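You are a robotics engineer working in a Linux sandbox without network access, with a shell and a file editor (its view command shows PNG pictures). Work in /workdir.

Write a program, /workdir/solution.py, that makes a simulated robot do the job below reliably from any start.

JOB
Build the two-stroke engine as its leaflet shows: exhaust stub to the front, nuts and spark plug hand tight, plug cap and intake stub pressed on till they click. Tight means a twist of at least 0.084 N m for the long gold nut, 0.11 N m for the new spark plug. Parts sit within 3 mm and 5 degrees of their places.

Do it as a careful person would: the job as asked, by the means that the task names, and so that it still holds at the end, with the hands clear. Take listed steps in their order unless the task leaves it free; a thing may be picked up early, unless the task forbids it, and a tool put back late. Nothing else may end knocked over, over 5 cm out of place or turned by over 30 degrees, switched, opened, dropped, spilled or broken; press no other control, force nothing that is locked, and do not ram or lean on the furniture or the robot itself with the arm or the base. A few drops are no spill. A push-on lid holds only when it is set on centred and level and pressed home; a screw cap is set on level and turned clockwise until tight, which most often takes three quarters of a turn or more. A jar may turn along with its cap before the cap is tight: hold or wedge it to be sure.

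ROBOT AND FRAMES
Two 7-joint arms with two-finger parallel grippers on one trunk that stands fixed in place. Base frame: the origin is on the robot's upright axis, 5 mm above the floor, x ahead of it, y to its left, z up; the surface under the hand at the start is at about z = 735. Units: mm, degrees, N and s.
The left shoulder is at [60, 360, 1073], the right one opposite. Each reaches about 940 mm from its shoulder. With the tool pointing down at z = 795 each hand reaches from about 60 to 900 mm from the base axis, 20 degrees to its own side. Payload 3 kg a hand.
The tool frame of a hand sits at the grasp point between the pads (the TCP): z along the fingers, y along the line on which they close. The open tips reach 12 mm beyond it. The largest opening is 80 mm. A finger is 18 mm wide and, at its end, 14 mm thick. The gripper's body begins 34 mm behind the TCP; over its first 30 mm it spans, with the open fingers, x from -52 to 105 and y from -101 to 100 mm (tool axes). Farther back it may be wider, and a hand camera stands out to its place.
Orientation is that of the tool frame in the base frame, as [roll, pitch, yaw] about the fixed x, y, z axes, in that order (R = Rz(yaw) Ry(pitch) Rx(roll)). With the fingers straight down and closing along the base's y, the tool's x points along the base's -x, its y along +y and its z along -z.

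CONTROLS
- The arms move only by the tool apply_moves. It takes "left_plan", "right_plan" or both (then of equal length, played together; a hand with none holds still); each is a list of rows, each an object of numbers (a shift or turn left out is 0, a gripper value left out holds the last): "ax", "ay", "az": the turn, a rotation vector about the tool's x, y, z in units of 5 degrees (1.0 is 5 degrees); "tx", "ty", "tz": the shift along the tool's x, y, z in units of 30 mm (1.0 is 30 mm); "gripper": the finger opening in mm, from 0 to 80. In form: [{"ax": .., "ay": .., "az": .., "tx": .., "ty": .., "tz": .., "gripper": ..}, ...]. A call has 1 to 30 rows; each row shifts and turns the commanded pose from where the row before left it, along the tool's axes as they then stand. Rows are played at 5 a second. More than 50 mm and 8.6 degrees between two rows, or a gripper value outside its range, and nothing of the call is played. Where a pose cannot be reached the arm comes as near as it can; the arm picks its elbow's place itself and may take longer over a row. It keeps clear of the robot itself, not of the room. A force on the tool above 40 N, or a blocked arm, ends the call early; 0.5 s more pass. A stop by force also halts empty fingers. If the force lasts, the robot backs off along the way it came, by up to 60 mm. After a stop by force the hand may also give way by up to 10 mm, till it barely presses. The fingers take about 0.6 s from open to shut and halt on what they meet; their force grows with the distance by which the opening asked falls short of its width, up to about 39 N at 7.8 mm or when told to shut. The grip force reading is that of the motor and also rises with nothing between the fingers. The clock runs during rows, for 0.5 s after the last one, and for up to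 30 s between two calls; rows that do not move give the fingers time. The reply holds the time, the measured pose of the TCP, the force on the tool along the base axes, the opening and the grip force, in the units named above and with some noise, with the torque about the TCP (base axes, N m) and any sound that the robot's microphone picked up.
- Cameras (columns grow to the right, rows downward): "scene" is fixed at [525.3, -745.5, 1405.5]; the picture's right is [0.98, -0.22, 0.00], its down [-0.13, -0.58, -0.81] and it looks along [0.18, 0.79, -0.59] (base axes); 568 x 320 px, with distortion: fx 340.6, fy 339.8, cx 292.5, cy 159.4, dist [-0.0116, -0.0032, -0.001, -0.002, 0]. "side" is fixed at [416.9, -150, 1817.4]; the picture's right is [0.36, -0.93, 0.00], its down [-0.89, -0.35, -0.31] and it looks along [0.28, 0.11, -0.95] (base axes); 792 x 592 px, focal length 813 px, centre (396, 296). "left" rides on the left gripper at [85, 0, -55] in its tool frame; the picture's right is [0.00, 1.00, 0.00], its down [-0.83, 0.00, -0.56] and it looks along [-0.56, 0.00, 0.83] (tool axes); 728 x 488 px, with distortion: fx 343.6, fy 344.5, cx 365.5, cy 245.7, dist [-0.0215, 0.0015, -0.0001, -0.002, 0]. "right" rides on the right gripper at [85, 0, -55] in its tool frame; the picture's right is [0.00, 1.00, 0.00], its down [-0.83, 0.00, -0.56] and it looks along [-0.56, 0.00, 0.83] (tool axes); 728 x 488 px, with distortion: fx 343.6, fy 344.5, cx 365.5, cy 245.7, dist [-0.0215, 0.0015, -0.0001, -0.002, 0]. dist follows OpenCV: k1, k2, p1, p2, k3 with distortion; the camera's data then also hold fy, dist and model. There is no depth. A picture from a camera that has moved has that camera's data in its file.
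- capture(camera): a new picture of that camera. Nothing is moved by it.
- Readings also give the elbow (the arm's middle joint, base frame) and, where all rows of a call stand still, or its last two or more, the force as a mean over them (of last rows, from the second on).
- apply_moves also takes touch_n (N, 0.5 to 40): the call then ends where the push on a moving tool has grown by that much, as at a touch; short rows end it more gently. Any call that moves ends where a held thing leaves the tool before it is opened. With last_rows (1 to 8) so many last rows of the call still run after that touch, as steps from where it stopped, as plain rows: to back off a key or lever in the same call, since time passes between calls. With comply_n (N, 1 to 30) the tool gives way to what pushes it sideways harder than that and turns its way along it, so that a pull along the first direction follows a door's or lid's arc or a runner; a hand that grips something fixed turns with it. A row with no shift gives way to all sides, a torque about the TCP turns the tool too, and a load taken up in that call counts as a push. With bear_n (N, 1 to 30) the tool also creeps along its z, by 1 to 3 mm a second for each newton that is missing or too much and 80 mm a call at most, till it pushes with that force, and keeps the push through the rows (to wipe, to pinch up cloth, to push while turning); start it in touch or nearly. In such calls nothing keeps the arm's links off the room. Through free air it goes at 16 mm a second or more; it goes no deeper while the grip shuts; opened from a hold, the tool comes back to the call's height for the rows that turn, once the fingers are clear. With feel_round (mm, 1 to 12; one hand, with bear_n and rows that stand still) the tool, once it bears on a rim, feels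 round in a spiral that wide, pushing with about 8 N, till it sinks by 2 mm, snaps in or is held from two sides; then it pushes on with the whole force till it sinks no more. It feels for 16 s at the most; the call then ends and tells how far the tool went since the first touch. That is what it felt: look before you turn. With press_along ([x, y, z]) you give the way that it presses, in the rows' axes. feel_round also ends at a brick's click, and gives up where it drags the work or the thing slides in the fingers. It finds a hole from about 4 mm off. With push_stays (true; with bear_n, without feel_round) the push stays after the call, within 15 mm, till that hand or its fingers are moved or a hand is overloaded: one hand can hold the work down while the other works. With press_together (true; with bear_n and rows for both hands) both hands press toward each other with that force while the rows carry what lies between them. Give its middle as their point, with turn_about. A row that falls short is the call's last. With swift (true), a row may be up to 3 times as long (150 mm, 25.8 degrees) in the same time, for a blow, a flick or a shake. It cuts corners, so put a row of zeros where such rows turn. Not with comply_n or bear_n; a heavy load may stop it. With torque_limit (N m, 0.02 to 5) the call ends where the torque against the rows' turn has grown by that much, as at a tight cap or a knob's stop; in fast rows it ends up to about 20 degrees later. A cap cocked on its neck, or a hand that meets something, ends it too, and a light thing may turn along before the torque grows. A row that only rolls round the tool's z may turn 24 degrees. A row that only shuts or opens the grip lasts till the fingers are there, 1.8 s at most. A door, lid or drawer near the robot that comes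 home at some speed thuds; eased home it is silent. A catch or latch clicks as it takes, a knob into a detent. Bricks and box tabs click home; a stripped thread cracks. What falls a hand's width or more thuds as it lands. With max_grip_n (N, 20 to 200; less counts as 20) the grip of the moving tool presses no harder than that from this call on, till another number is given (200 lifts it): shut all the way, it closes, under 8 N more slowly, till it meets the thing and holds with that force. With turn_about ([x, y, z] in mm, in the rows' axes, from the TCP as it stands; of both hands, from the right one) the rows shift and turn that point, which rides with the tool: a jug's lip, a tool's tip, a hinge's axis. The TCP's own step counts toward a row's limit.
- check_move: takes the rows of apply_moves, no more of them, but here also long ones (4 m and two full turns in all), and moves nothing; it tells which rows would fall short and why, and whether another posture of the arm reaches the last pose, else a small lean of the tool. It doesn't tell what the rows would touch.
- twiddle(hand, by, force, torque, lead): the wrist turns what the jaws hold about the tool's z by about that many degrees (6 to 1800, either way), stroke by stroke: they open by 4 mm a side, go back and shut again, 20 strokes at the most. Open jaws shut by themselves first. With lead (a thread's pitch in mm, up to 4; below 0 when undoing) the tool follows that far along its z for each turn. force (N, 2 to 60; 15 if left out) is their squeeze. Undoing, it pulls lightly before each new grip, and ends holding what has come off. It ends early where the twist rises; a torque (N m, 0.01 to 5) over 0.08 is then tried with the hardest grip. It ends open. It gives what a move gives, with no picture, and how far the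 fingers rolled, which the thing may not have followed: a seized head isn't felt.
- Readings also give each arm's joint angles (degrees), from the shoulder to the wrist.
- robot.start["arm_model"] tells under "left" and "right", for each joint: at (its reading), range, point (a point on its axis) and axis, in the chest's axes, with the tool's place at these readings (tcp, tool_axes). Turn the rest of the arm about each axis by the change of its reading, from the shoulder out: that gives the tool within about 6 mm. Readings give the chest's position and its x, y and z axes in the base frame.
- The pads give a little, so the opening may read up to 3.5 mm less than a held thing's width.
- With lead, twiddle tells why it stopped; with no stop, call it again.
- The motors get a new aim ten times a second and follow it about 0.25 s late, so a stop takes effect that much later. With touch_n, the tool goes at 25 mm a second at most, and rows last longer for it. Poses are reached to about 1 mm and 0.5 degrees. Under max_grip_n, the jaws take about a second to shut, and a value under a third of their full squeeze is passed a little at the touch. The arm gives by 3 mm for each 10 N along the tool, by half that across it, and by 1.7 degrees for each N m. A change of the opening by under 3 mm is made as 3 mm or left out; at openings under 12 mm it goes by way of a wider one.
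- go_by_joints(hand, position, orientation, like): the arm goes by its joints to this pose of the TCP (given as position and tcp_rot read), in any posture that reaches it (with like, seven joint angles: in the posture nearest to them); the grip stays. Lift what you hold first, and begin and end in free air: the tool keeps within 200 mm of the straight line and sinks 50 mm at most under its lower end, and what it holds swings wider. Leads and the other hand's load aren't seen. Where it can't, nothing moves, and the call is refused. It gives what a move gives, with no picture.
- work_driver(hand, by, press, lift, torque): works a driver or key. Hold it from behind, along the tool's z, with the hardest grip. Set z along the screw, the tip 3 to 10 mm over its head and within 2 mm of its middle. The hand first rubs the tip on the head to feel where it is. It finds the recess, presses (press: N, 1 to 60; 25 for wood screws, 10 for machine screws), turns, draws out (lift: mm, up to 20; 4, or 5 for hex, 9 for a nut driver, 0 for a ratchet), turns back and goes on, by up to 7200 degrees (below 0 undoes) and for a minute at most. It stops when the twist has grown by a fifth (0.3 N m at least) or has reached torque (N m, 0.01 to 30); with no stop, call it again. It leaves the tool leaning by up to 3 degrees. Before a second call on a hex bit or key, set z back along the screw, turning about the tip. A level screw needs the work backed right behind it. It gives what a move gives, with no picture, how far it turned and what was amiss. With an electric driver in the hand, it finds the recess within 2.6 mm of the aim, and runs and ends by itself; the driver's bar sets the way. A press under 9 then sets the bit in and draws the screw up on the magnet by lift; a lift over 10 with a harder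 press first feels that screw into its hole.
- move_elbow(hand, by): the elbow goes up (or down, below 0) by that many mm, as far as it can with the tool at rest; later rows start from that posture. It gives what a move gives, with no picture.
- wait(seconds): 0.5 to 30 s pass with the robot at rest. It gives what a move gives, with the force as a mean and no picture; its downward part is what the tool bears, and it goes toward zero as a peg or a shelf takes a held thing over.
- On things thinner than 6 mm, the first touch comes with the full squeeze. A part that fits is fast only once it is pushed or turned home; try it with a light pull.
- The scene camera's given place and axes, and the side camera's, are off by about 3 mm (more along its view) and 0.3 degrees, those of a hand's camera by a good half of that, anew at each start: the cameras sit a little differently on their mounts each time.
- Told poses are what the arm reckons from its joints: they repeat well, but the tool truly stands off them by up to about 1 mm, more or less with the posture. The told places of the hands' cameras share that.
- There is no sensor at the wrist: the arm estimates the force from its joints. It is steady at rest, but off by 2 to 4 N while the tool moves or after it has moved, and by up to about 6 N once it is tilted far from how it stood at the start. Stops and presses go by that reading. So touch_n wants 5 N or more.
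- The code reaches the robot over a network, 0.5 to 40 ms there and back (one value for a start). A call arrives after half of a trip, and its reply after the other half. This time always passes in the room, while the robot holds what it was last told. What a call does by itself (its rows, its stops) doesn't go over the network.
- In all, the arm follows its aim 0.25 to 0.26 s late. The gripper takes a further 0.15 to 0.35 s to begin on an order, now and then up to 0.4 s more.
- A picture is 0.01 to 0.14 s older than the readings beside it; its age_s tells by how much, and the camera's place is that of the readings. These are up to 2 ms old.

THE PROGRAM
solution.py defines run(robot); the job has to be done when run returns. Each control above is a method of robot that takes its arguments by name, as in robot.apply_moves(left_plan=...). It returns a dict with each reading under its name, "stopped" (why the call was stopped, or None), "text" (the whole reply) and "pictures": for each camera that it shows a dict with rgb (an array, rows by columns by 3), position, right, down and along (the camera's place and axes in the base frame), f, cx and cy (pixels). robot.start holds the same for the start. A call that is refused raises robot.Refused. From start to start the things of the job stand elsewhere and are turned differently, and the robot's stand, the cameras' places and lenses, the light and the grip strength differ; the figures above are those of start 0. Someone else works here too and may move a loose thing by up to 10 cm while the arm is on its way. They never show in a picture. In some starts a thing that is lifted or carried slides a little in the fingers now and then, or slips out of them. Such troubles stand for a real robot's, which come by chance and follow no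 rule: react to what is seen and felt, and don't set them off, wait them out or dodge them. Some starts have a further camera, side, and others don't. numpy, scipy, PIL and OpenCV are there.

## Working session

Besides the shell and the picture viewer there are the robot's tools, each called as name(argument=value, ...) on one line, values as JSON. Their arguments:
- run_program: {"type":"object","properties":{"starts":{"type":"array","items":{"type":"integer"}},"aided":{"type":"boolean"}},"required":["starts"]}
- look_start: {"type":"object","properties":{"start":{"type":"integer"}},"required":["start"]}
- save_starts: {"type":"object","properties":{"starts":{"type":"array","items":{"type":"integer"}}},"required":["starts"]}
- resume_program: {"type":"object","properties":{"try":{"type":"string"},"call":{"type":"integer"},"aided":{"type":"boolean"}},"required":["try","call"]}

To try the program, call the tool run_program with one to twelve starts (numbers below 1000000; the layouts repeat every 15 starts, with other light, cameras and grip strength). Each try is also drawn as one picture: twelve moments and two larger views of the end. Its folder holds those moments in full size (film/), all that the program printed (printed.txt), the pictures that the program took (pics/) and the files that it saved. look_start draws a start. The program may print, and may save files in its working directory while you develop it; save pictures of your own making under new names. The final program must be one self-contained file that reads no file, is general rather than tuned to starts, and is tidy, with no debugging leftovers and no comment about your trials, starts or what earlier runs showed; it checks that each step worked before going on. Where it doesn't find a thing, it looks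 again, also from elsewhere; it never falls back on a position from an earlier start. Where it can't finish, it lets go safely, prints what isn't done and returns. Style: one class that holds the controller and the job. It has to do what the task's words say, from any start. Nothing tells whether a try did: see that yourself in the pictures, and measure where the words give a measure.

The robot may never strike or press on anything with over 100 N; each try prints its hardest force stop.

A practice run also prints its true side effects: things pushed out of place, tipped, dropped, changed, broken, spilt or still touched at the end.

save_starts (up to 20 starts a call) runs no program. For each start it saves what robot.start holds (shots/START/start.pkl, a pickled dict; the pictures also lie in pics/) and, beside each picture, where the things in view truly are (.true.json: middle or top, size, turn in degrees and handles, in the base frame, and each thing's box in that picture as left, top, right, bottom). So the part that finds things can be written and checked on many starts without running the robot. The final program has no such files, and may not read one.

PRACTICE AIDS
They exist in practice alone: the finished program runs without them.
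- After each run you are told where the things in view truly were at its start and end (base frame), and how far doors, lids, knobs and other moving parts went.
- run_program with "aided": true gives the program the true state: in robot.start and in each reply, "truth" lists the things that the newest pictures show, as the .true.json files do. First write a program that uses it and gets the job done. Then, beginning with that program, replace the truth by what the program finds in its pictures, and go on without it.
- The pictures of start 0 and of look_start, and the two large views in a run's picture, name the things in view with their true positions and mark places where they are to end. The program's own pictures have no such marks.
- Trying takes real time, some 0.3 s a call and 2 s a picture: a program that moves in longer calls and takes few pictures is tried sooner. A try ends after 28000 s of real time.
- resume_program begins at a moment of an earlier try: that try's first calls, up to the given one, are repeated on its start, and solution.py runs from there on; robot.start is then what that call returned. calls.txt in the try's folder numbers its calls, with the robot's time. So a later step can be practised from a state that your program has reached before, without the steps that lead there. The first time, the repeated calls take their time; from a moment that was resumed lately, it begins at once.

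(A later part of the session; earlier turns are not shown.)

```bash
cd /workdir; cat $(ls -d runs/* | tail -1)/log.txt | cut -c1-330
```

```text
right [671.75  42.74 735.46] yaw -81.72 tilt 0.25 score 0.82 n 2712 mount [ 1.69 -2.56  0.63] r[-0.24 -0.36  0.51]
left [671.62  43.41 734.51] yaw -81.13 tilt 0.17 score 0.90 n 2705 mount [-0.05  1.27  0.77] r[ 0.02 -0.09 -0.13]
PICK d1
room 14.478266022667391 strain 0.865065612634752
taken [782.14 155.83 733.92] yaw -0.00 tilt 0.00 score 0.79 n 82
taken [781.78 155.5  735.17] yaw -0.00 tilt 0.01 score 0.67 n 164
  #36 apply_moves left {'touch_n': 6} p[783.4, 155.7, 754.4] F[-0.8, -0.9, 0.2] gap 30.1/0.0 the left forearm leant on something, up to 23 N
  #37 apply_moves left {'touch_n': 6} p[784.4, 157.0, 754.5] F[-2.4, -0.9, -1.4] gap 30.1/0.1 the left forearm leant on something, up to 33 N | stopped in row 2 (left hand): the arm was blocked (forearm on something outside); the commanded pose is now the measured one
taken [781.92 155.55 734.84] yaw -0.00 tilt 0.01 score 0.67 n 245 [([782.0, 155.0, 743.0], 56.0, 0), ([763.0, -50.0, 743.0], 81.0, 0)]
  #39 apply_moves left {} p[784.8, 156.9, 754.8] F[-2.5, -0.6, -2.0] gap 9.8/39.2 the left forearm leant on something, up to 13 N
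  #40 apply_moves left {} p[784.8, 156.9, 754.8] F[-2.5, -0.6, -1.8] gap 9.8/39.1 the left forearm leant on something, up to 9 N
gap 9.8 39.1
in hand [ -2.75  -0.27 -19.95] r[  0.07   0.57 -20.21]
  #41 apply_moves left {} p[784.1, 156.4, 783.5] F[1.1, -2.3, -0.8] gap 9.8/39.4 the left forearm leant on something, up to 9 N
taken held [ -3.25   0.22 -19.84] r[ -0.02   1.03 -20.21] 0.64 45 gap 9.8
taken held [ -4.81   0.2  -19.53] r[ -0.05   1.15 -20.21] 0.73 44 gap 9.8
case [671.33  43.52 734.12] yaw -81.17 tilt 0.14 score 0.95 n 548
taken held [ -4.01   0.29 -19.76] r[  0.27  -0.43 -20.22] 0.64 44 gap 9.8
case [671.06  43.31 734.48] yaw -81.16 tilt 0.11 score 0.95 n 538
at [-27.45 -27.6  200.65] r[-0.04 -0.12 80.85]
  #49 apply_moves left {'touch_n': 5} p[643.0, 67.0, 943.7] F[-0.4, 0.8, 0.7] gap 9.4/38.8 
down 190 True [-27.5  -28.1  189.45] r[-0.04 -0.12 80.85]
  #50 apply_moves left {'touch_n': 6} p[643.1, 67.2, 906.7] F[0.4, 0.3, 0.5] gap 9.4/38.3 
down 153 True [-27.62 -27.99 152.45] r[-0.04 -0.12 80.85]
taken held [ -3.47   0.23 -19.9 ] r[  0.39  -1.06 -20.22] 0.63 35 gap 9.4
taken released [-27.92 -27.03  85.31] r[-0.    0.    0.01] 0.66 [([639.0, 66.0, 830.0], 53.0, 0), ([763.0, -50.0, 743.0], 81.0, 0)]
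CHECKPOINT d1 call 56 clock 74.5
PICK d0
room 4.4267740367860515 strain inf
  #62 apply_moves right {} p[724.4, -57.9, 894.2] F[1.5, -1.2, -0.1] gap 22.0/0.0 stopped in row 5 (right hand): the force on the tool passed its limit at 44 N (the readings are from after the stop); the commanded pose is now the measured one
taken [763.56 -51.11 735.33] yaw 0.00 tilt 0.00 score 0.79 n 82
  #64 apply_moves right {} p[747.1, -54.3, 829.3] F[-0.2, -0.2, -1.7] gap 22.0/0.1 right hand out of reach, approached as far as the arm can: row 2 (row 2: the arm is stretched; short by 10.0 mm and 0.0 degrees)
taken [763.78 -51.24 735.89] yaw -0.00 tilt 0.01 score 0.67 n 163
  #66 apply_moves right {'touch_n': 6} p[746.9, -54.9, 820.8] F[0.9, -1.5, -0.3] gap 22.0/0.0 right hand out of reach, approached as far as the arm can: row 1 (row 1: the arm is stretched; short by 30.0 mm and 0.0 degrees)
taken [763.82 -51.13 736.02] yaw -0.00 tilt 0.01 score 0.67 n 245 [([639.0, 66.0, 830.0], 53.0, 0), ([763.0, -50.0, 743.0], 81.0, 0)]
gap 0.0 29.5
in hand [-39.42  -0.45 -77.24] r[ 22.77   1.41 169.53]
taken held [-40.02  -0.78 -76.92] r[ 22.91   1.43 169.52] 0.13 82 gap 0.0
taken held [-42.05  -1.36 -75.79] r[ 23.4    1.56 169.47] 0.32 82 gap 0.0
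case [671.36  43.76 736.22] yaw -81.64 tilt 0.11 score 0.87 n 402
taken held [-40.5   -0.92 -76.65] r[ 23.05   1.45 169.5 ] 0.32 82 gap 0.0
case [671.07  43.65 736.63] yaw -81.67 tilt 0.11 score 0.91 n 396
at [ 28.11  28.32 200.61] r[  0.17   0.01 -20.31]
  #80 apply_moves right {'touch_n': 5} p[702.9, 37.9, 1012.0] F[2.4, -0.3, -1.6] gap 0.0/29.1 
down 190 True [ 28.11  28.53 190.68] r[  0.17   0.11 -20.31]
  #81 apply_moves right {'touch_n': 6} p[702.9, 38.0, 974.8] F[1.1, -1.2, -0.3] gap 0.0/29.6 
down 153 True [ 28.08  28.51 153.48] r[  0.17   0.11 -20.41]
taken held [-40.14   0.33 -76.91] r[ 22.79   1.25 169.49] 0.29 76 gap 0.0
taken released [30.02 27.7  85.12] r[-0.    0.    0.05] 0.47 [([639.0, 66.0, 830.0], 53.0, 0), ([763.0, -50.0, 743.0], 81.0, 0)]
CHECKPOINT d0 call 87 clock 111.9
PICK green
room 6.864345735522079 strain 0.08528951249422434
taken [599.63 344.78 751.55] yaw -69.88 tilt 0.01 score 0.15 n 183
taken [599.61 344.8  751.53] yaw -69.85 tilt 0.01 score 0.15 n 366
  #97 apply_moves left {'touch_n': 6} p[599.2, 344.2, 760.3] F[0.5, -1.7, -0.5] gap 75.6/0.0 
  #98 apply_moves left {'touch_n': 6} p[600.2, 344.0, 759.0] F[0.9, -1.6, -0.5] gap 75.6/0.1 
  #99 apply_moves left {'touch_n': 6} p[599.7, 345.3, 759.2] F[0.5, -1.8, -1.0] gap 75.6/0.0 
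taken [599.66 344.86 751.03] yaw -69.58 tilt 0.01 score 0.18 n 549 [([594.0, 343.0, 752.0], -70.0, 0)]
  #101 apply_moves left {'max_grip_n': 20} p[599.4, 345.4, 759.5] F[-0.1, -1.3, -0.7] gap 63.0/18.3 
gap 63.0 18.7
in hand [-0.12 -0.37 -8.49] r[ -0.47   0.2  -89.6 ]
taken held [-2.07 -0.63 -7.98] r[  0.04   2.   -88.52] 0.14 154 gap 63.0
taken held [-2.85 -0.73 -7.82] r[  1.94   3.91 -86.05] 0.29 159 gap 63.0
case [671.31  43.28 734.38] yaw -81.12 tilt 0.11 score 0.90 n 527
taken held [-2.68 -0.6  -7.88] r[  1.8    4.53 -85.33] 0.30 156 gap 63.0
case [671.51  43.28 734.14] yaw -81.15 tilt 0.10 score 0.89 n 483
at [  0.76   0.2  200.24] r[ 0.07  0.1  -0.09]
  #112 apply_moves left {'touch_n': 5} p[674.1, 43.6, 940.0] F[-0.1, 1.0, 0.0] gap 63.0/18.7 stopped in row 4 (left hand): TOUCH
down 190 False [  0.66   0.21 197.94] r[ 0.07  0.1  -0.09]
  #113 apply_moves left {'bear_n': 9, 'feel_round': 3, 'press_along': [0.03489949670250097, 0.06623352813053776, 0.9971936345972598]} p[679.0, 45.0, 927.4] F[-0.8, -1.0, 0.0] gap 63.0/18.2 the left tool went since the first touch: [4.7, 1.3, -12.7] | stopped in row 5 (left hand): it sank and bears again, or is held from two side
felt [  0.33   5.14 185.42] r[-1.2  -1.03  2.68]
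  #114 apply_moves left {'touch_n': 6} p[678.9, 45.0, 927.4] F[-0.5, -0.6, -1.3] gap 63.0/18.8 stopped in row 3 (left hand): TOUCH
down 101 False [  0.32   5.04 185.42] r[-1.2  -1.03  2.68]
taken held [-3.43 -0.87 -6.72] r[ -0.34   4.79 -85.64] 0.30 150 gap 63.0
taken released [-0.97  0.55 96.19] r[ 0.   -0.    2.79] 0.24 [([672.0, 43.0, 921.0], -82.0, 17)]
CHECKPOINT green call 120 clock 153.5
PICK barrel
room 29.334378070339895 strain inf
taken [513.25 147.88 735.18] yaw 9.77 tilt 0.12 score 0.74 n 315
taken [513.5  147.61 735.68] yaw 9.81 tilt 0.17 score 0.76 n 594
  #127 apply_moves left {'touch_n': 6} p[546.3, 152.9, 797.4] F[-0.3, -0.8, -1.9] gap 39.2/0.0 
  #128 apply_moves left {'touch_n': 6} p[546.4, 152.9, 797.4] F[-0.1, -0.7, -1.4] gap 39.2/0.1 
taken [513.44 147.64 735.62] yaw 9.82 tilt 0.24 score 0.73 n 857 [([515.0, 138.0, 766.0], 10.0, 0)]
  #130 apply_moves left {'max_grip_n': 200} p[546.3, 152.7, 797.6] F[0.6, -1.7, -0.1] gap 26.2/39.3 
gap 26.2 39.0
in hand [  0.27  33.16 -62.49] r[ -0.31   0.16 -90.31]
taken held [ -0.67  32.19 -62.6 ] r[ -0.1    0.26 -89.04] 0.74 262 gap 26.2
taken held [ -0.62  32.27 -62.68] r[ -0.06   0.33 -88.86] 0.66 262 gap 26.2
case [671.73  42.98 735.28] yaw -81.11 tilt 0.09 score 0.95 n 297
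taken held [ -0.69  32.27 -62.62] r[ -0.09   0.36 -88.92] 0.68 262 gap 26.2
case [671.79  43.24 735.32] yaw -81.10 tilt 0.09 score 0.96 n 291
at [ -0.08   0.52 199.81] r[0.05 0.2  0.08]
  #143 apply_moves left {'touch_n': 5} p[676.9, 10.7, 995.9] F[-0.5, -0.1, -5.5] gap 26.2/39.1 stopped in row 4 (left hand): TOUCH
down 190 False [  0.33   0.44 198.01] r[-0.05  0.2   0.08]
  #144 apply_moves left {'bear_n': 9, 'feel_round': 3, 'press_along': [0.0052359638314195805, -0.0017453044413689243, 0.9999847691815926]} p[676.7, 10.6, 915.5] F[0.7, -2.1, -5.8] gap 26.2/38.8 the left tool went since the first touch: [-0.7, -0.1, -79.9]
felt [  0.72   0.79 117.5 ] r[ 0.64 -0.01  0.28]
  #145 apply_moves left {'touch_n': 6} p[676.0, 11.5, 891.3] F[-1.8, -0.3, -3.3] gap 26.2/39.1 
down 92 True [-0.48 -0.44 93.41] r[0.05 0.2  0.28]
taken held [ -1.1   32.29 -62.64] r[ -0.38   0.74 -89.08] 0.70 220 gap 26.2
taken released [-0.59 -0.43 93.83] r[-0.01  0.04 -0.28] 0.79 [([662.0, 41.0, 860.0], -81.0, 0)]
CHECKPOINT barrel call 151 clock 194.8
PICK copper
room 6.976367409805675 strain 0.08246629615863461
taken [703.05 380.57 752.38] yaw -68.70 tilt 0.00 score 0.17 n 183
taken [703.14 380.63 752.04] yaw -68.85 tilt 0.00 score 0.13 n 366
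  #158 apply_moves left {'touch_n': 6} p[703.2, 380.3, 761.2] F[-0.4, -0.9, -1.0] gap 75.9/0.1 
taken [703.26 380.54 752.07] yaw -69.02 tilt 0.00 score 0.13 n 549 [([698.0, 380.0, 752.0], -70.0, 0)]
  #160 apply_moves left {'max_grip_n': 20} p[703.2, 380.3, 761.2] F[-0.2, -1.1, -1.0] gap 63.0/18.4 
gap 63.0 19.1
in hand [ 0.57 -0.06 -9.64] r[  0.14  -0.16 -90.29]
taken held [-0.02 -0.86 -9.15] r[ -0.75   0.9  -91.62] 0.13 159 gap 63.0
taken held [-1.52 -1.22 -7.94] r[ -2.     0.97 -92.54] 0.28 162 gap 63.0
case [671.68  42.98 735.21] yaw -81.09 tilt 0.10 score 0.91 n 246
taken held [-0.45 -1.16 -8.87] r[ -1.41   1.1  -92.44] 0.25 162 gap 63.0
case [671.66  43.05 735.29] yaw -81.09 tilt 0.09 score 0.87 n 231
at [ -0.36   0.73 200.23] r[ 0.13 -0.3   0.14]
  #174 apply_moves left {'touch_n': 5} p[672.1, 44.1, 941.6] F[0.8, -0.5, -1.0] gap 63.0/18.6 stopped in row 4 (left hand): TOUCH
down 190 False [  0.06   0.77 197.43] r[ 0.13 -0.3   0.14]
  #175 apply_moves left {'bear_n': 9, 'feel_round': 3, 'press_along': [0.03141075907812829, 0.0017444671517077754, 0.9995050380305706]} p[675.5, 44.0, 903.4] F[0.4, -0.1, -0.6] gap 63.0/17.9 the left tool went since the first touch: [3.5, -0.3, -38.3] | stopped in row 5 (left hand): it sank and bears again, or is held from two s
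felt [  0.7    4.02 159.23] r[-0.07 -0.21 -0.06]
  #176 apply_moves left {'touch_n': 6} p[675.1, 44.3, 903.4] F[0.4, -1.1, -0.2] gap 63.0/17.9 stopped in row 2 (left hand): TOUCH
down 157 False [  0.34   3.69 159.23] r[ 0.03 -0.2   0.04]
taken held [-3.92 -0.44 -7.44] r[ -4.15   2.49 -90.95] 0.31 139 gap 63.0
taken released [  0.28   0.04 155.18] r[-0.01  0.   -0.53] 0.91 [([671.0, 42.0, 891.0], -82.0, 0)]
CHECKPOINT copper call 182 clock 232.7
PICK head
room 16.12619805554172 strain 0.010368527591687944
taken [653.62 212.18 734.5 ] yaw -102.57 tilt 0.02 score 0.67 n 563
taken [653.64 212.1  734.79] yaw -102.56 tilt 0.05 score 0.61 n 1040
  #189 apply_moves left {'touch_n': 6} p[653.5, 212.3, 758.4] F[1.0, -1.5, 0.0] gap 43.8/0.1 
taken [653.65 212.15 734.79] yaw -102.58 tilt 0.06 score 0.57 n 1504 [([671.0, 42.0, 891.0], -82.0, 0), ([654.0, 212.0, 748.0], -102.0, 0)]
  #191 apply_moves left {'max_grip_n': 200} p[653.5, 212.2, 758.5] F[1.1, -0.4, 0.3] gap 33.9/39.0 
gap 33.9 39.3
in hand [  0.36  -0.3  -23.68] r[ -0.18  -0.29 -90.2 ]
taken held [  0.57   0.06 -23.84] r[  0.05  -0.45 -90.09] 0.53 465 gap 33.9
taken held [  0.62   0.07 -23.87] r[ -0.03  -0.47 -90.2 ] 0.48 458 gap 33.9
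case [671.67  43.36 735.46] yaw -81.06 tilt 0.10 score 0.95 n 230
taken held [  0.66   0.06 -23.75] r[  0.09  -0.63 -90.19] 0.49 457 gap 33.9
case [671.52  42.98 735.22] yaw -81.11 tilt 0.09 score 0.94 n 209
at [ -0.18   0.64 200.13] r[ 0.09 -0.2  -0.09]
  #201 apply_moves left {'touch_n': 5} p[671.1, 42.8, 949.1] F[-1.3, 0.0, -3.2] gap 33.9/38.9 
down 190 True [ -0.22   0.33 190.13] r[ 0.09 -0.2  -0.09]
  #202 apply_moves left {'touch_n': 6} p[671.2, 43.2, 915.6] F[0.0, -1.0, -2.3] gap 33.9/39.0 
down 156 True [ -0.57   0.49 156.63] r[ 0.19 -0.2  -0.09]
taken held [  0.61   0.06 -23.91] r[ -0.05  -0.45 -90.21] 0.49 451 gap 33.9
taken released [ -0.43   0.37 156.16] r[ 0.05  0.01 -0.03] 0.67 [([671.0, 42.0, 891.0], -82.0, 0), ([671.0, 43.0, 905.0], -81.0, 0)]
CHECKPOINT head call 208 clock 257.4
```

```bash
cd /workdir && ls && wc -l src/* dev/* && cat src/00_head.py src/10_geometry.py src/20_parts.py
```

```text
__pycache__
dev
pics
runs
shots
solution.py
src
start0
view
   14 src/00_head.py
  195 src/10_geometry.py
   79 src/20_parts.py
  160 src/30_vision.py
  157 src/50_arms.py
   24 dev/cam.py
   26 dev/devmix.py
   59 dev/lib.py
   21 dev/m1.py
   58 dev/m2.py
   29 dev/m3.py
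    3 dev/mk.sh
   17 dev/mont.py
   14 dev/r.py
   11 dev/summ.py
   63 dev/x1.py
   48 dev/xbase.py
    9 dev/z.py
  987 total
"""Builds the two-stroke engine from its leaflet with two arms and their hand cameras."""

from functools import lru_cache
from types import SimpleNamespace as Record

import cv2
import numpy as np
from numpy.linalg import norm
from scipy.ndimage import maximum_filter1d
from scipy.spatial.transform import Rotation

EDGE_FLOOR = 2.5        # weakest edge that counts, in grey levels a pixel
PIXEL_NOISE = 0.5

# ---------------------------------------------------------------- geometry

UP = np.array([0.0, 0.0, 1.0])


def pose(x=0.0, y=0.0, z=0.0, yaw=0.0):
    """A 4x4 frame at a place, turned about the vertical by yaw degrees."""
    c, s = np.cos(np.radians(yaw)), np.sin(np.radians(yaw))
    return np.array([[c, -s, 0, x], [s, c, 0, y], [0, 0, 1, z], [0, 0, 0, 1.0]])


def twist(shift=(0, 0, 0), turn=(0, 0, 0)):
    """A 4x4 frame from a shift and a rotation vector in degrees."""
    frame = np.eye(4)
    frame[:3, :3] = cv2.Rodrigues(np.radians(np.asarray(turn, float)))[0]
    frame[:3, 3] = shift
    return frame


def inverse(frame):
    back = np.eye(4)
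    back[:3, :3] = frame[:3, :3].T
    back[:3, 3] = -frame[:3, :3].T @ frame[:3, 3]
    return back


def carry(frame, points):
    return np.asarray(points, float) @ frame[:3, :3].T + frame[:3, 3]


def shifted(frame, shift):
    return twist(shift) @ frame


def raised(frame, height):
    return shifted(frame, UP * height)


def rotvec(frame):
    return Rotation.from_matrix(frame[:3, :3]).as_rotvec(degrees=True)


def yaw_of(frame):
    return np.degrees(np.arctan2(frame[1, 0], frame[0, 0]))


def tilt_of(frame):
    return np.degrees(np.arccos(np.clip(frame[2, 2], -1, 1)))


def wrap(angle, period=360.0):
    return (angle + period / 2) % period - period / 2


def unit(vectors):
    return vectors / np.maximum(norm(vectors, axis=-1, keepdims=True), 1e-9)


def between(start, end, share):
    """The frame that lies a share of the way from start to end."""
    frame = start @ twist(turn=rotvec(inverse(start) @ end) * share)
    frame[:3, 3] = start[:3, 3] + (end[:3, 3] - start[:3, 3]) * share
    return frame


# ------------------------------------------------------------------ shapes
# A shape is a set of upright convex prisms (a core polygon grown by a radius)
# and of the edges that a camera can see on them.


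def rect(half_x, half_y, x=0.0, y=0.0):
    return [(x + half_x, y - half_y), (x + half_x, y + half_y),
            (x - half_x, y + half_y), (x - half_x, y - half_y)]


def hexagon(flats):
    angles = np.radians(30 + 60 * np.arange(6))
    return flats / np.sqrt(3) * np.c_[np.cos(angles), np.sin(angles)]


def prism(core, radius, low, high, edges="ts", solid=True):
    """edges names what shows: t(op outline), b(ottom outline), s(ides)."""
    return Record(core=np.array(core, float).reshape(-1, 2), radius=radius,
                  low=low, high=high, edges=edges, solid=solid)


def hole(core, radius, height):
    return prism(core, radius, height, height, "t", solid=False)


def spread(length, step, least=1):
    count = max(least, int(length / step + 0.613))
    return (np.arange(count) + 0.5) / count


def corner_arcs(core):
    """For each corner of a core, the range of directions that it faces."""
    if len(core) == 1:
        return [(0.0, 2 * np.pi)]
    sides = np.roll(core, -1, 0) - core
    facing = np.arctan2(-sides[:, 0], sides[:, 1])
    return [(facing[i - 1], (facing[i] - facing[i - 1]) % (2 * np.pi)) for i in range(len(core))]


def outline(part, step):
    """Points round a prism, with their outward normals."""
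    points, angles = [], []
    for i, (first, sweep) in enumerate(corner_arcs(part.core)):
        corner, following = part.core[i], part.core[(i + 1) % len(part.core)]
        if part.radius > 0:
            shares = spread(part.radius * sweep, step, int(sweep * 2.6))
            points.append(np.tile(corner, (len(shares), 1)))
            angles.append(first + sweep * shares)
        if len(part.core) > 1:
            shares = spread(norm(following - corner), step)
            points.append(corner + shares[:, None] * (following - corner))
            angles.append(np.full(len(shares), first + sweep))
    angles = np.concatenate(angles)
    normals = np.c_[np.cos(angles), np.sin(angles)]
    return np.vstack(points) + part.radius * normals, normals


def faces(part):
    """The planes (normal, offset) that bound a prism, its round sides cut into facets."""
    angles = np.concatenate([first + sweep * np.linspace(0, 1, 2 + int(sweep * 2 * (part.radius > 0)))[1:]
                             for first, sweep in corner_arcs(part.core)])
    normals = np.c_[np.cos(angles), np.sin(angles)]
    offsets = (normals @ part.core.T).max(1) + 0.97 * part.radius
    return np.vstack([np.c_[normals, np.zeros(len(normals)), offsets],
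                      [0, 0, 1, part.high], [0, 0, -1, -part.low]])


def shape(parts, step):
    """Gathers the level edges of prisms, their bounding planes and points on their skin."""
    solids = [faces(part) for part in parts if part.solid]
    points, tangents, skin = [np.zeros((0, 3))], [np.zeros((0, 3))], []
    for part in parts:
        rim, normals = outline(part, step)
        for letter, height in (("t", part.high), ("b", part.low)):
            if letter in part.edges:
                points.append(np.c_[rim, np.full(len(rim), height)])
                tangents.append(np.c_[-normals[:, 1], normals[:, 0], np.zeros(len(rim))])
        if part.solid:
            rim = outline(part, 7)[0] if part.radius else np.vstack([part.core, outline(part, 7)[0]])
            levels = np.linspace(part.low, part.high, 2 + int((part.high - part.low) / 12))
            skin += [np.c_[rim, np.full(len(rim), level)] for level in levels]
    points, tangents, skin = np.vstack(points), np.vstack(tangents), np.vstack(skin)
    for planes in solids:
        outside = points @ planes[:, :3].T - planes[:, 3]
        shown = (outside[:, :-2].max(1) > -0.05) | (outside[:, -2:].max(1) > 0.01)
        points, tangents = points[shown], tangents[shown]
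    middle = (skin.min(0) + skin.max(0)) / 2
    return Record(parts=parts, step=step, points=points, tangents=tangents, solids=solids, skin=skin,
                  middle=middle, radius=norm(skin - middle, axis=1).max(), height=skin[:, 2].max())


def edges_from(model, eye):
    """A shape's edge points and tangents, with the upright outlines seen from an eye."""
    points, tangents = [model.points], [model.tangents]
    for part in model.parts:
        if "s" not in part.edges:
            continue
        heights = part.low + (part.high - part.low) * spread(part.high - part.low, model.step)
        for corner, (first, sweep) in zip(part.core, corner_arcs(part.core)):
            feet = [corner]
            if part.radius > 0:
                to_eye = eye[:2] - corner
                aside = np.arccos(min(1.0, part.radius / max(norm(to_eye), 1e-6)))
                angles = np.arctan2(to_eye[1], to_eye[0]) + np.array([aside, -aside])
                feet = [corner + part.radius * np.array([np.cos(a), np.sin(a)])
                        for a in angles if aside > 0 and (a - first) % (2 * np.pi) <= sweep]
            for foot in feet:
                points.append(np.c_[np.tile(foot, (len(heights), 1)), heights])
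                tangents.append(np.tile(UP, (len(heights), 1)))
    return np.vstack(points), np.vstack(tangents)


def hidden_by(solids, points, eye, grow=-0.12):
    """Which points have one of the solids between them and the eye."""
    hidden = np.zeros(len(points), bool)
    for planes in solids:
        room = planes[:, 3] + grow - points @ planes[:, :3].T
        rate = (eye - points) @ planes[:, :3].T
        rate[np.abs(rate) < 1e-9] = 1e-9
        enter = np.where(rate < 0, room / rate, 0).max(1)
        leave = np.where(rate > 0, room / rate, 1).min(1)
        hidden |= np.maximum(enter, 0) < np.minimum(leave, 1)
    return hidden


def clearance(solids, points):
    """Roughly how far the nearest of the points stays outside the solids."""
    return min((points @ planes[:, :3].T - planes[:, 3]).max(1).min() for planes in solids)


# ------------------------------------------------------------------- parts
# Sizes in mm. Each part's origin is the middle of its foot. The crankcase's origin is on the bench
# under the piston, with x toward the intake and y to the back; fitted parts share those axes.

DECK, INTAKE, STUD_TOP = 92.0, 70.0, 197.0
STUDS = [(-28.0, 28.0), (28.0, -28.0), (28.0, 28.0), (-28.0, -28.0)]
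PLAIN_STUDS, DOWEL_STUDS = STUDS[:2], STUDS[2:]
POCKET = (82.0, 0.0)
AXIS = (0.0, 0.0)

CRANKCASE = shape(
    [prism(rect(109.7, 61, 25.05), 0, 0, 7.8, "t"),
     prism(rect(31.35, 31.45), 9.6, DECK - 6, DECK, "t"),
     prism(rect(41, 39), 0, 8, DECK - 6, ""),
     prism(rect(18, 47), 0, 31, 68, ""),
     prism(rect(8, 60), 0, 42, 58, ""),
     prism(rect(36.05, 26.1, 74.05), 0, 26, INTAKE, "t"),
     prism(rect(5, 30, 86), 0, 8, 26, ""),
     prism(AXIS, 19.7, DECK + 12, DECK + 47, "s"),
     hole(AXIS, 19.55, DECK),
     hole(rect(13.8, 11.8, *POCKET), 0, INTAKE)]
    + [hole(stud, 6.1, DECK) for stud in DOWEL_STUDS]
    + [prism(stud, 3.15, DECK, STUD_TOP - 18, "s") for stud in STUDS]
    + [prism(stud, 3.45, STUD_TOP - 18, STUD_TOP - 1.5, "s") for stud in STUDS]
    + [prism((x, y), 5.5, 7.8, 12, "") for x in (-74, 124) for y in (-51, 51)], 3)

BOARD = shape([prism(rect(104.8, 119.8), 0, 0, 14, "t"),
               prism(rect(23, 21, -75, 85), 0, 14, 30, "t"), hole(rect(14, 12, -75, 85), 0, 30)], 4)
RACK = shape([prism(rect(50, 100), 0, 0, 6, "t")]
             + [prism(rect(2.5, 100, x), 0, 6, 16, "t") for x in (-25, 25)], 4)


def gasket_shape(dowel_hole):
    return shape([prism(AXIS, 32, 0, 2, "t"), hole(AXIS, 20.85, 2)]
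                 + [prism(stud, 10.5, 0, 2, "t") for stud in STUDS]
                 + [hole(stud, 4.3, 2) for stud in PLAIN_STUDS]
                 + [hole(stud, dowel_hole, 2) for stud in DOWEL_STUDS], 2)


BASE_GASKET, HEAD_GASKET = gasket_shape(6.1), gasket_shape(4.3)
DOWEL = shape([prism(AXIS, 5.25, 0, 15, "tbs"), hole(AXIS, 3.7, 15), hole(AXIS, 3.7, 0)], 1)
BARREL = shape([prism(rect(28, 28), 16.8, 0, 61.2, "t"), prism(AXIS, 27.8, 61.2, 62, "t"), hole(AXIS, 20.4, 62),
                prism(rect(15, 8, 0, -52), 0, 12, 42, "")]
               + [prism(stud, 9.3, 61.2, 62, "t") for stud in STUDS]
               + [prism(0.75 * np.array(stud), 7, 61.2, 62, "") for stud in STUDS]
               + [hole(stud, 4.27, 62) for stud in PLAIN_STUDS]
               + [hole(stud, 6.07, 62) for stud in DOWEL_STUDS], 2)
HEAD = shape([prism(rect(31.7, 31.7), 11.3, 0, 9, "t"), prism(AXIS, 13.5, 9, 25.5, "t"), hole(AXIS, 7.4, 25.5)]
             + [prism(stud, 8.7, 9, 26, "t") for stud in STUDS] + [hole(stud, 4.22, 26) for stud in STUDS]
             + [prism(rect(1.2, 39.5, x), 0, 9, 25.5, "t") for x in (-15, 15)]
             + [prism(rect(1.3, 28, x), 0, 9, 25.5, "t") for x in (-42.7, 42.7)]
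             + [prism(rect(1.2, 13.3, 0, y), 0, 9, 25.5, "t") for y in (-26.2, 26.2)], 2)
WASHER = shape([prism(AXIS, 8.4, 0, 3, "tb"), hole(AXIS, 4.4, 3)], 1)
NUT = shape([prism(hexagon(13), 0, 0, 18, "tbs"), hole(AXIS, 3.6, 18), hole(AXIS, 3.6, 0)], 1)
PLUG = shape([prism(AXIS, 6.8, 0, 8, "s"), prism(AXIS, 11.9, 8, 10, "b"), prism(AXIS, 10, 10, 14.7, ""),
              prism(hexagon(20.8), 0, 14.7, 26.5, "ts"), prism(AXIS, 5.6, 26.5, 55, "s"),
              prism(AXIS, 2.95, 55, 65, "s")], 1)
CAP = shape([prism(AXIS, 10.3, 0, 42.5, "bs"), prism(AXIS, 8.6, 42.5, 45.5, "t")], 1.5)
REED = shape([prism(rect(14.8, 11.8), 6.2, 24.7, 33, "tb"), hole(AXIS, 9, 33),
              prism(rect(13, 9), 0, 12, 24.7, ""), prism(rect(13, 5), 0, 0, 12, "")], 1.5)
STUB = shape([prism(AXIS, 8.4, 0, 6, ""), prism(AXIS, 16.85, 6, 9, "tb"),
              prism(AXIS, 13.1, 9, 37, "ts"), hole(AXIS, 9.2, 37)], 1.5)

DOWN = np.diag([-1.0, 1.0, -1.0, 1.0])
PAD = 5.0               # from the TCP to the spot on the pads that takes a part
HAND_BODY = [prism(rect(21, 103), 0, -100, -34), prism(rect(17, 16, -35), 0, -80, -42),
             prism(rect(17, 14, 90), 0, -82, -45), prism(rect(27, 7, 47), 0, -100, -60),
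             prism(AXIS, 48, -260, -100), prism(AXIS, 95, -150, -108)]


@lru_cache(maxsize=None)
def hand_shape(gap, whole=True):
    """The gripper in its tool frame at an opening, or its fingers alone."""
    fingers = [prism(rect(wide, (far - near) / 2, 0, side * (gap + near + far) / 2), 0, low, high)
               for wide, near, far, low, high in ((8.8, 0, 13.5, -5.2, 12.2), (10, 8, 20, -16, -5.2),
                                                  (10.5, 11, 27, -34, -16)) for side in (1, -1)]
    return shape(fingers + HAND_BODY * whole, 20)
```

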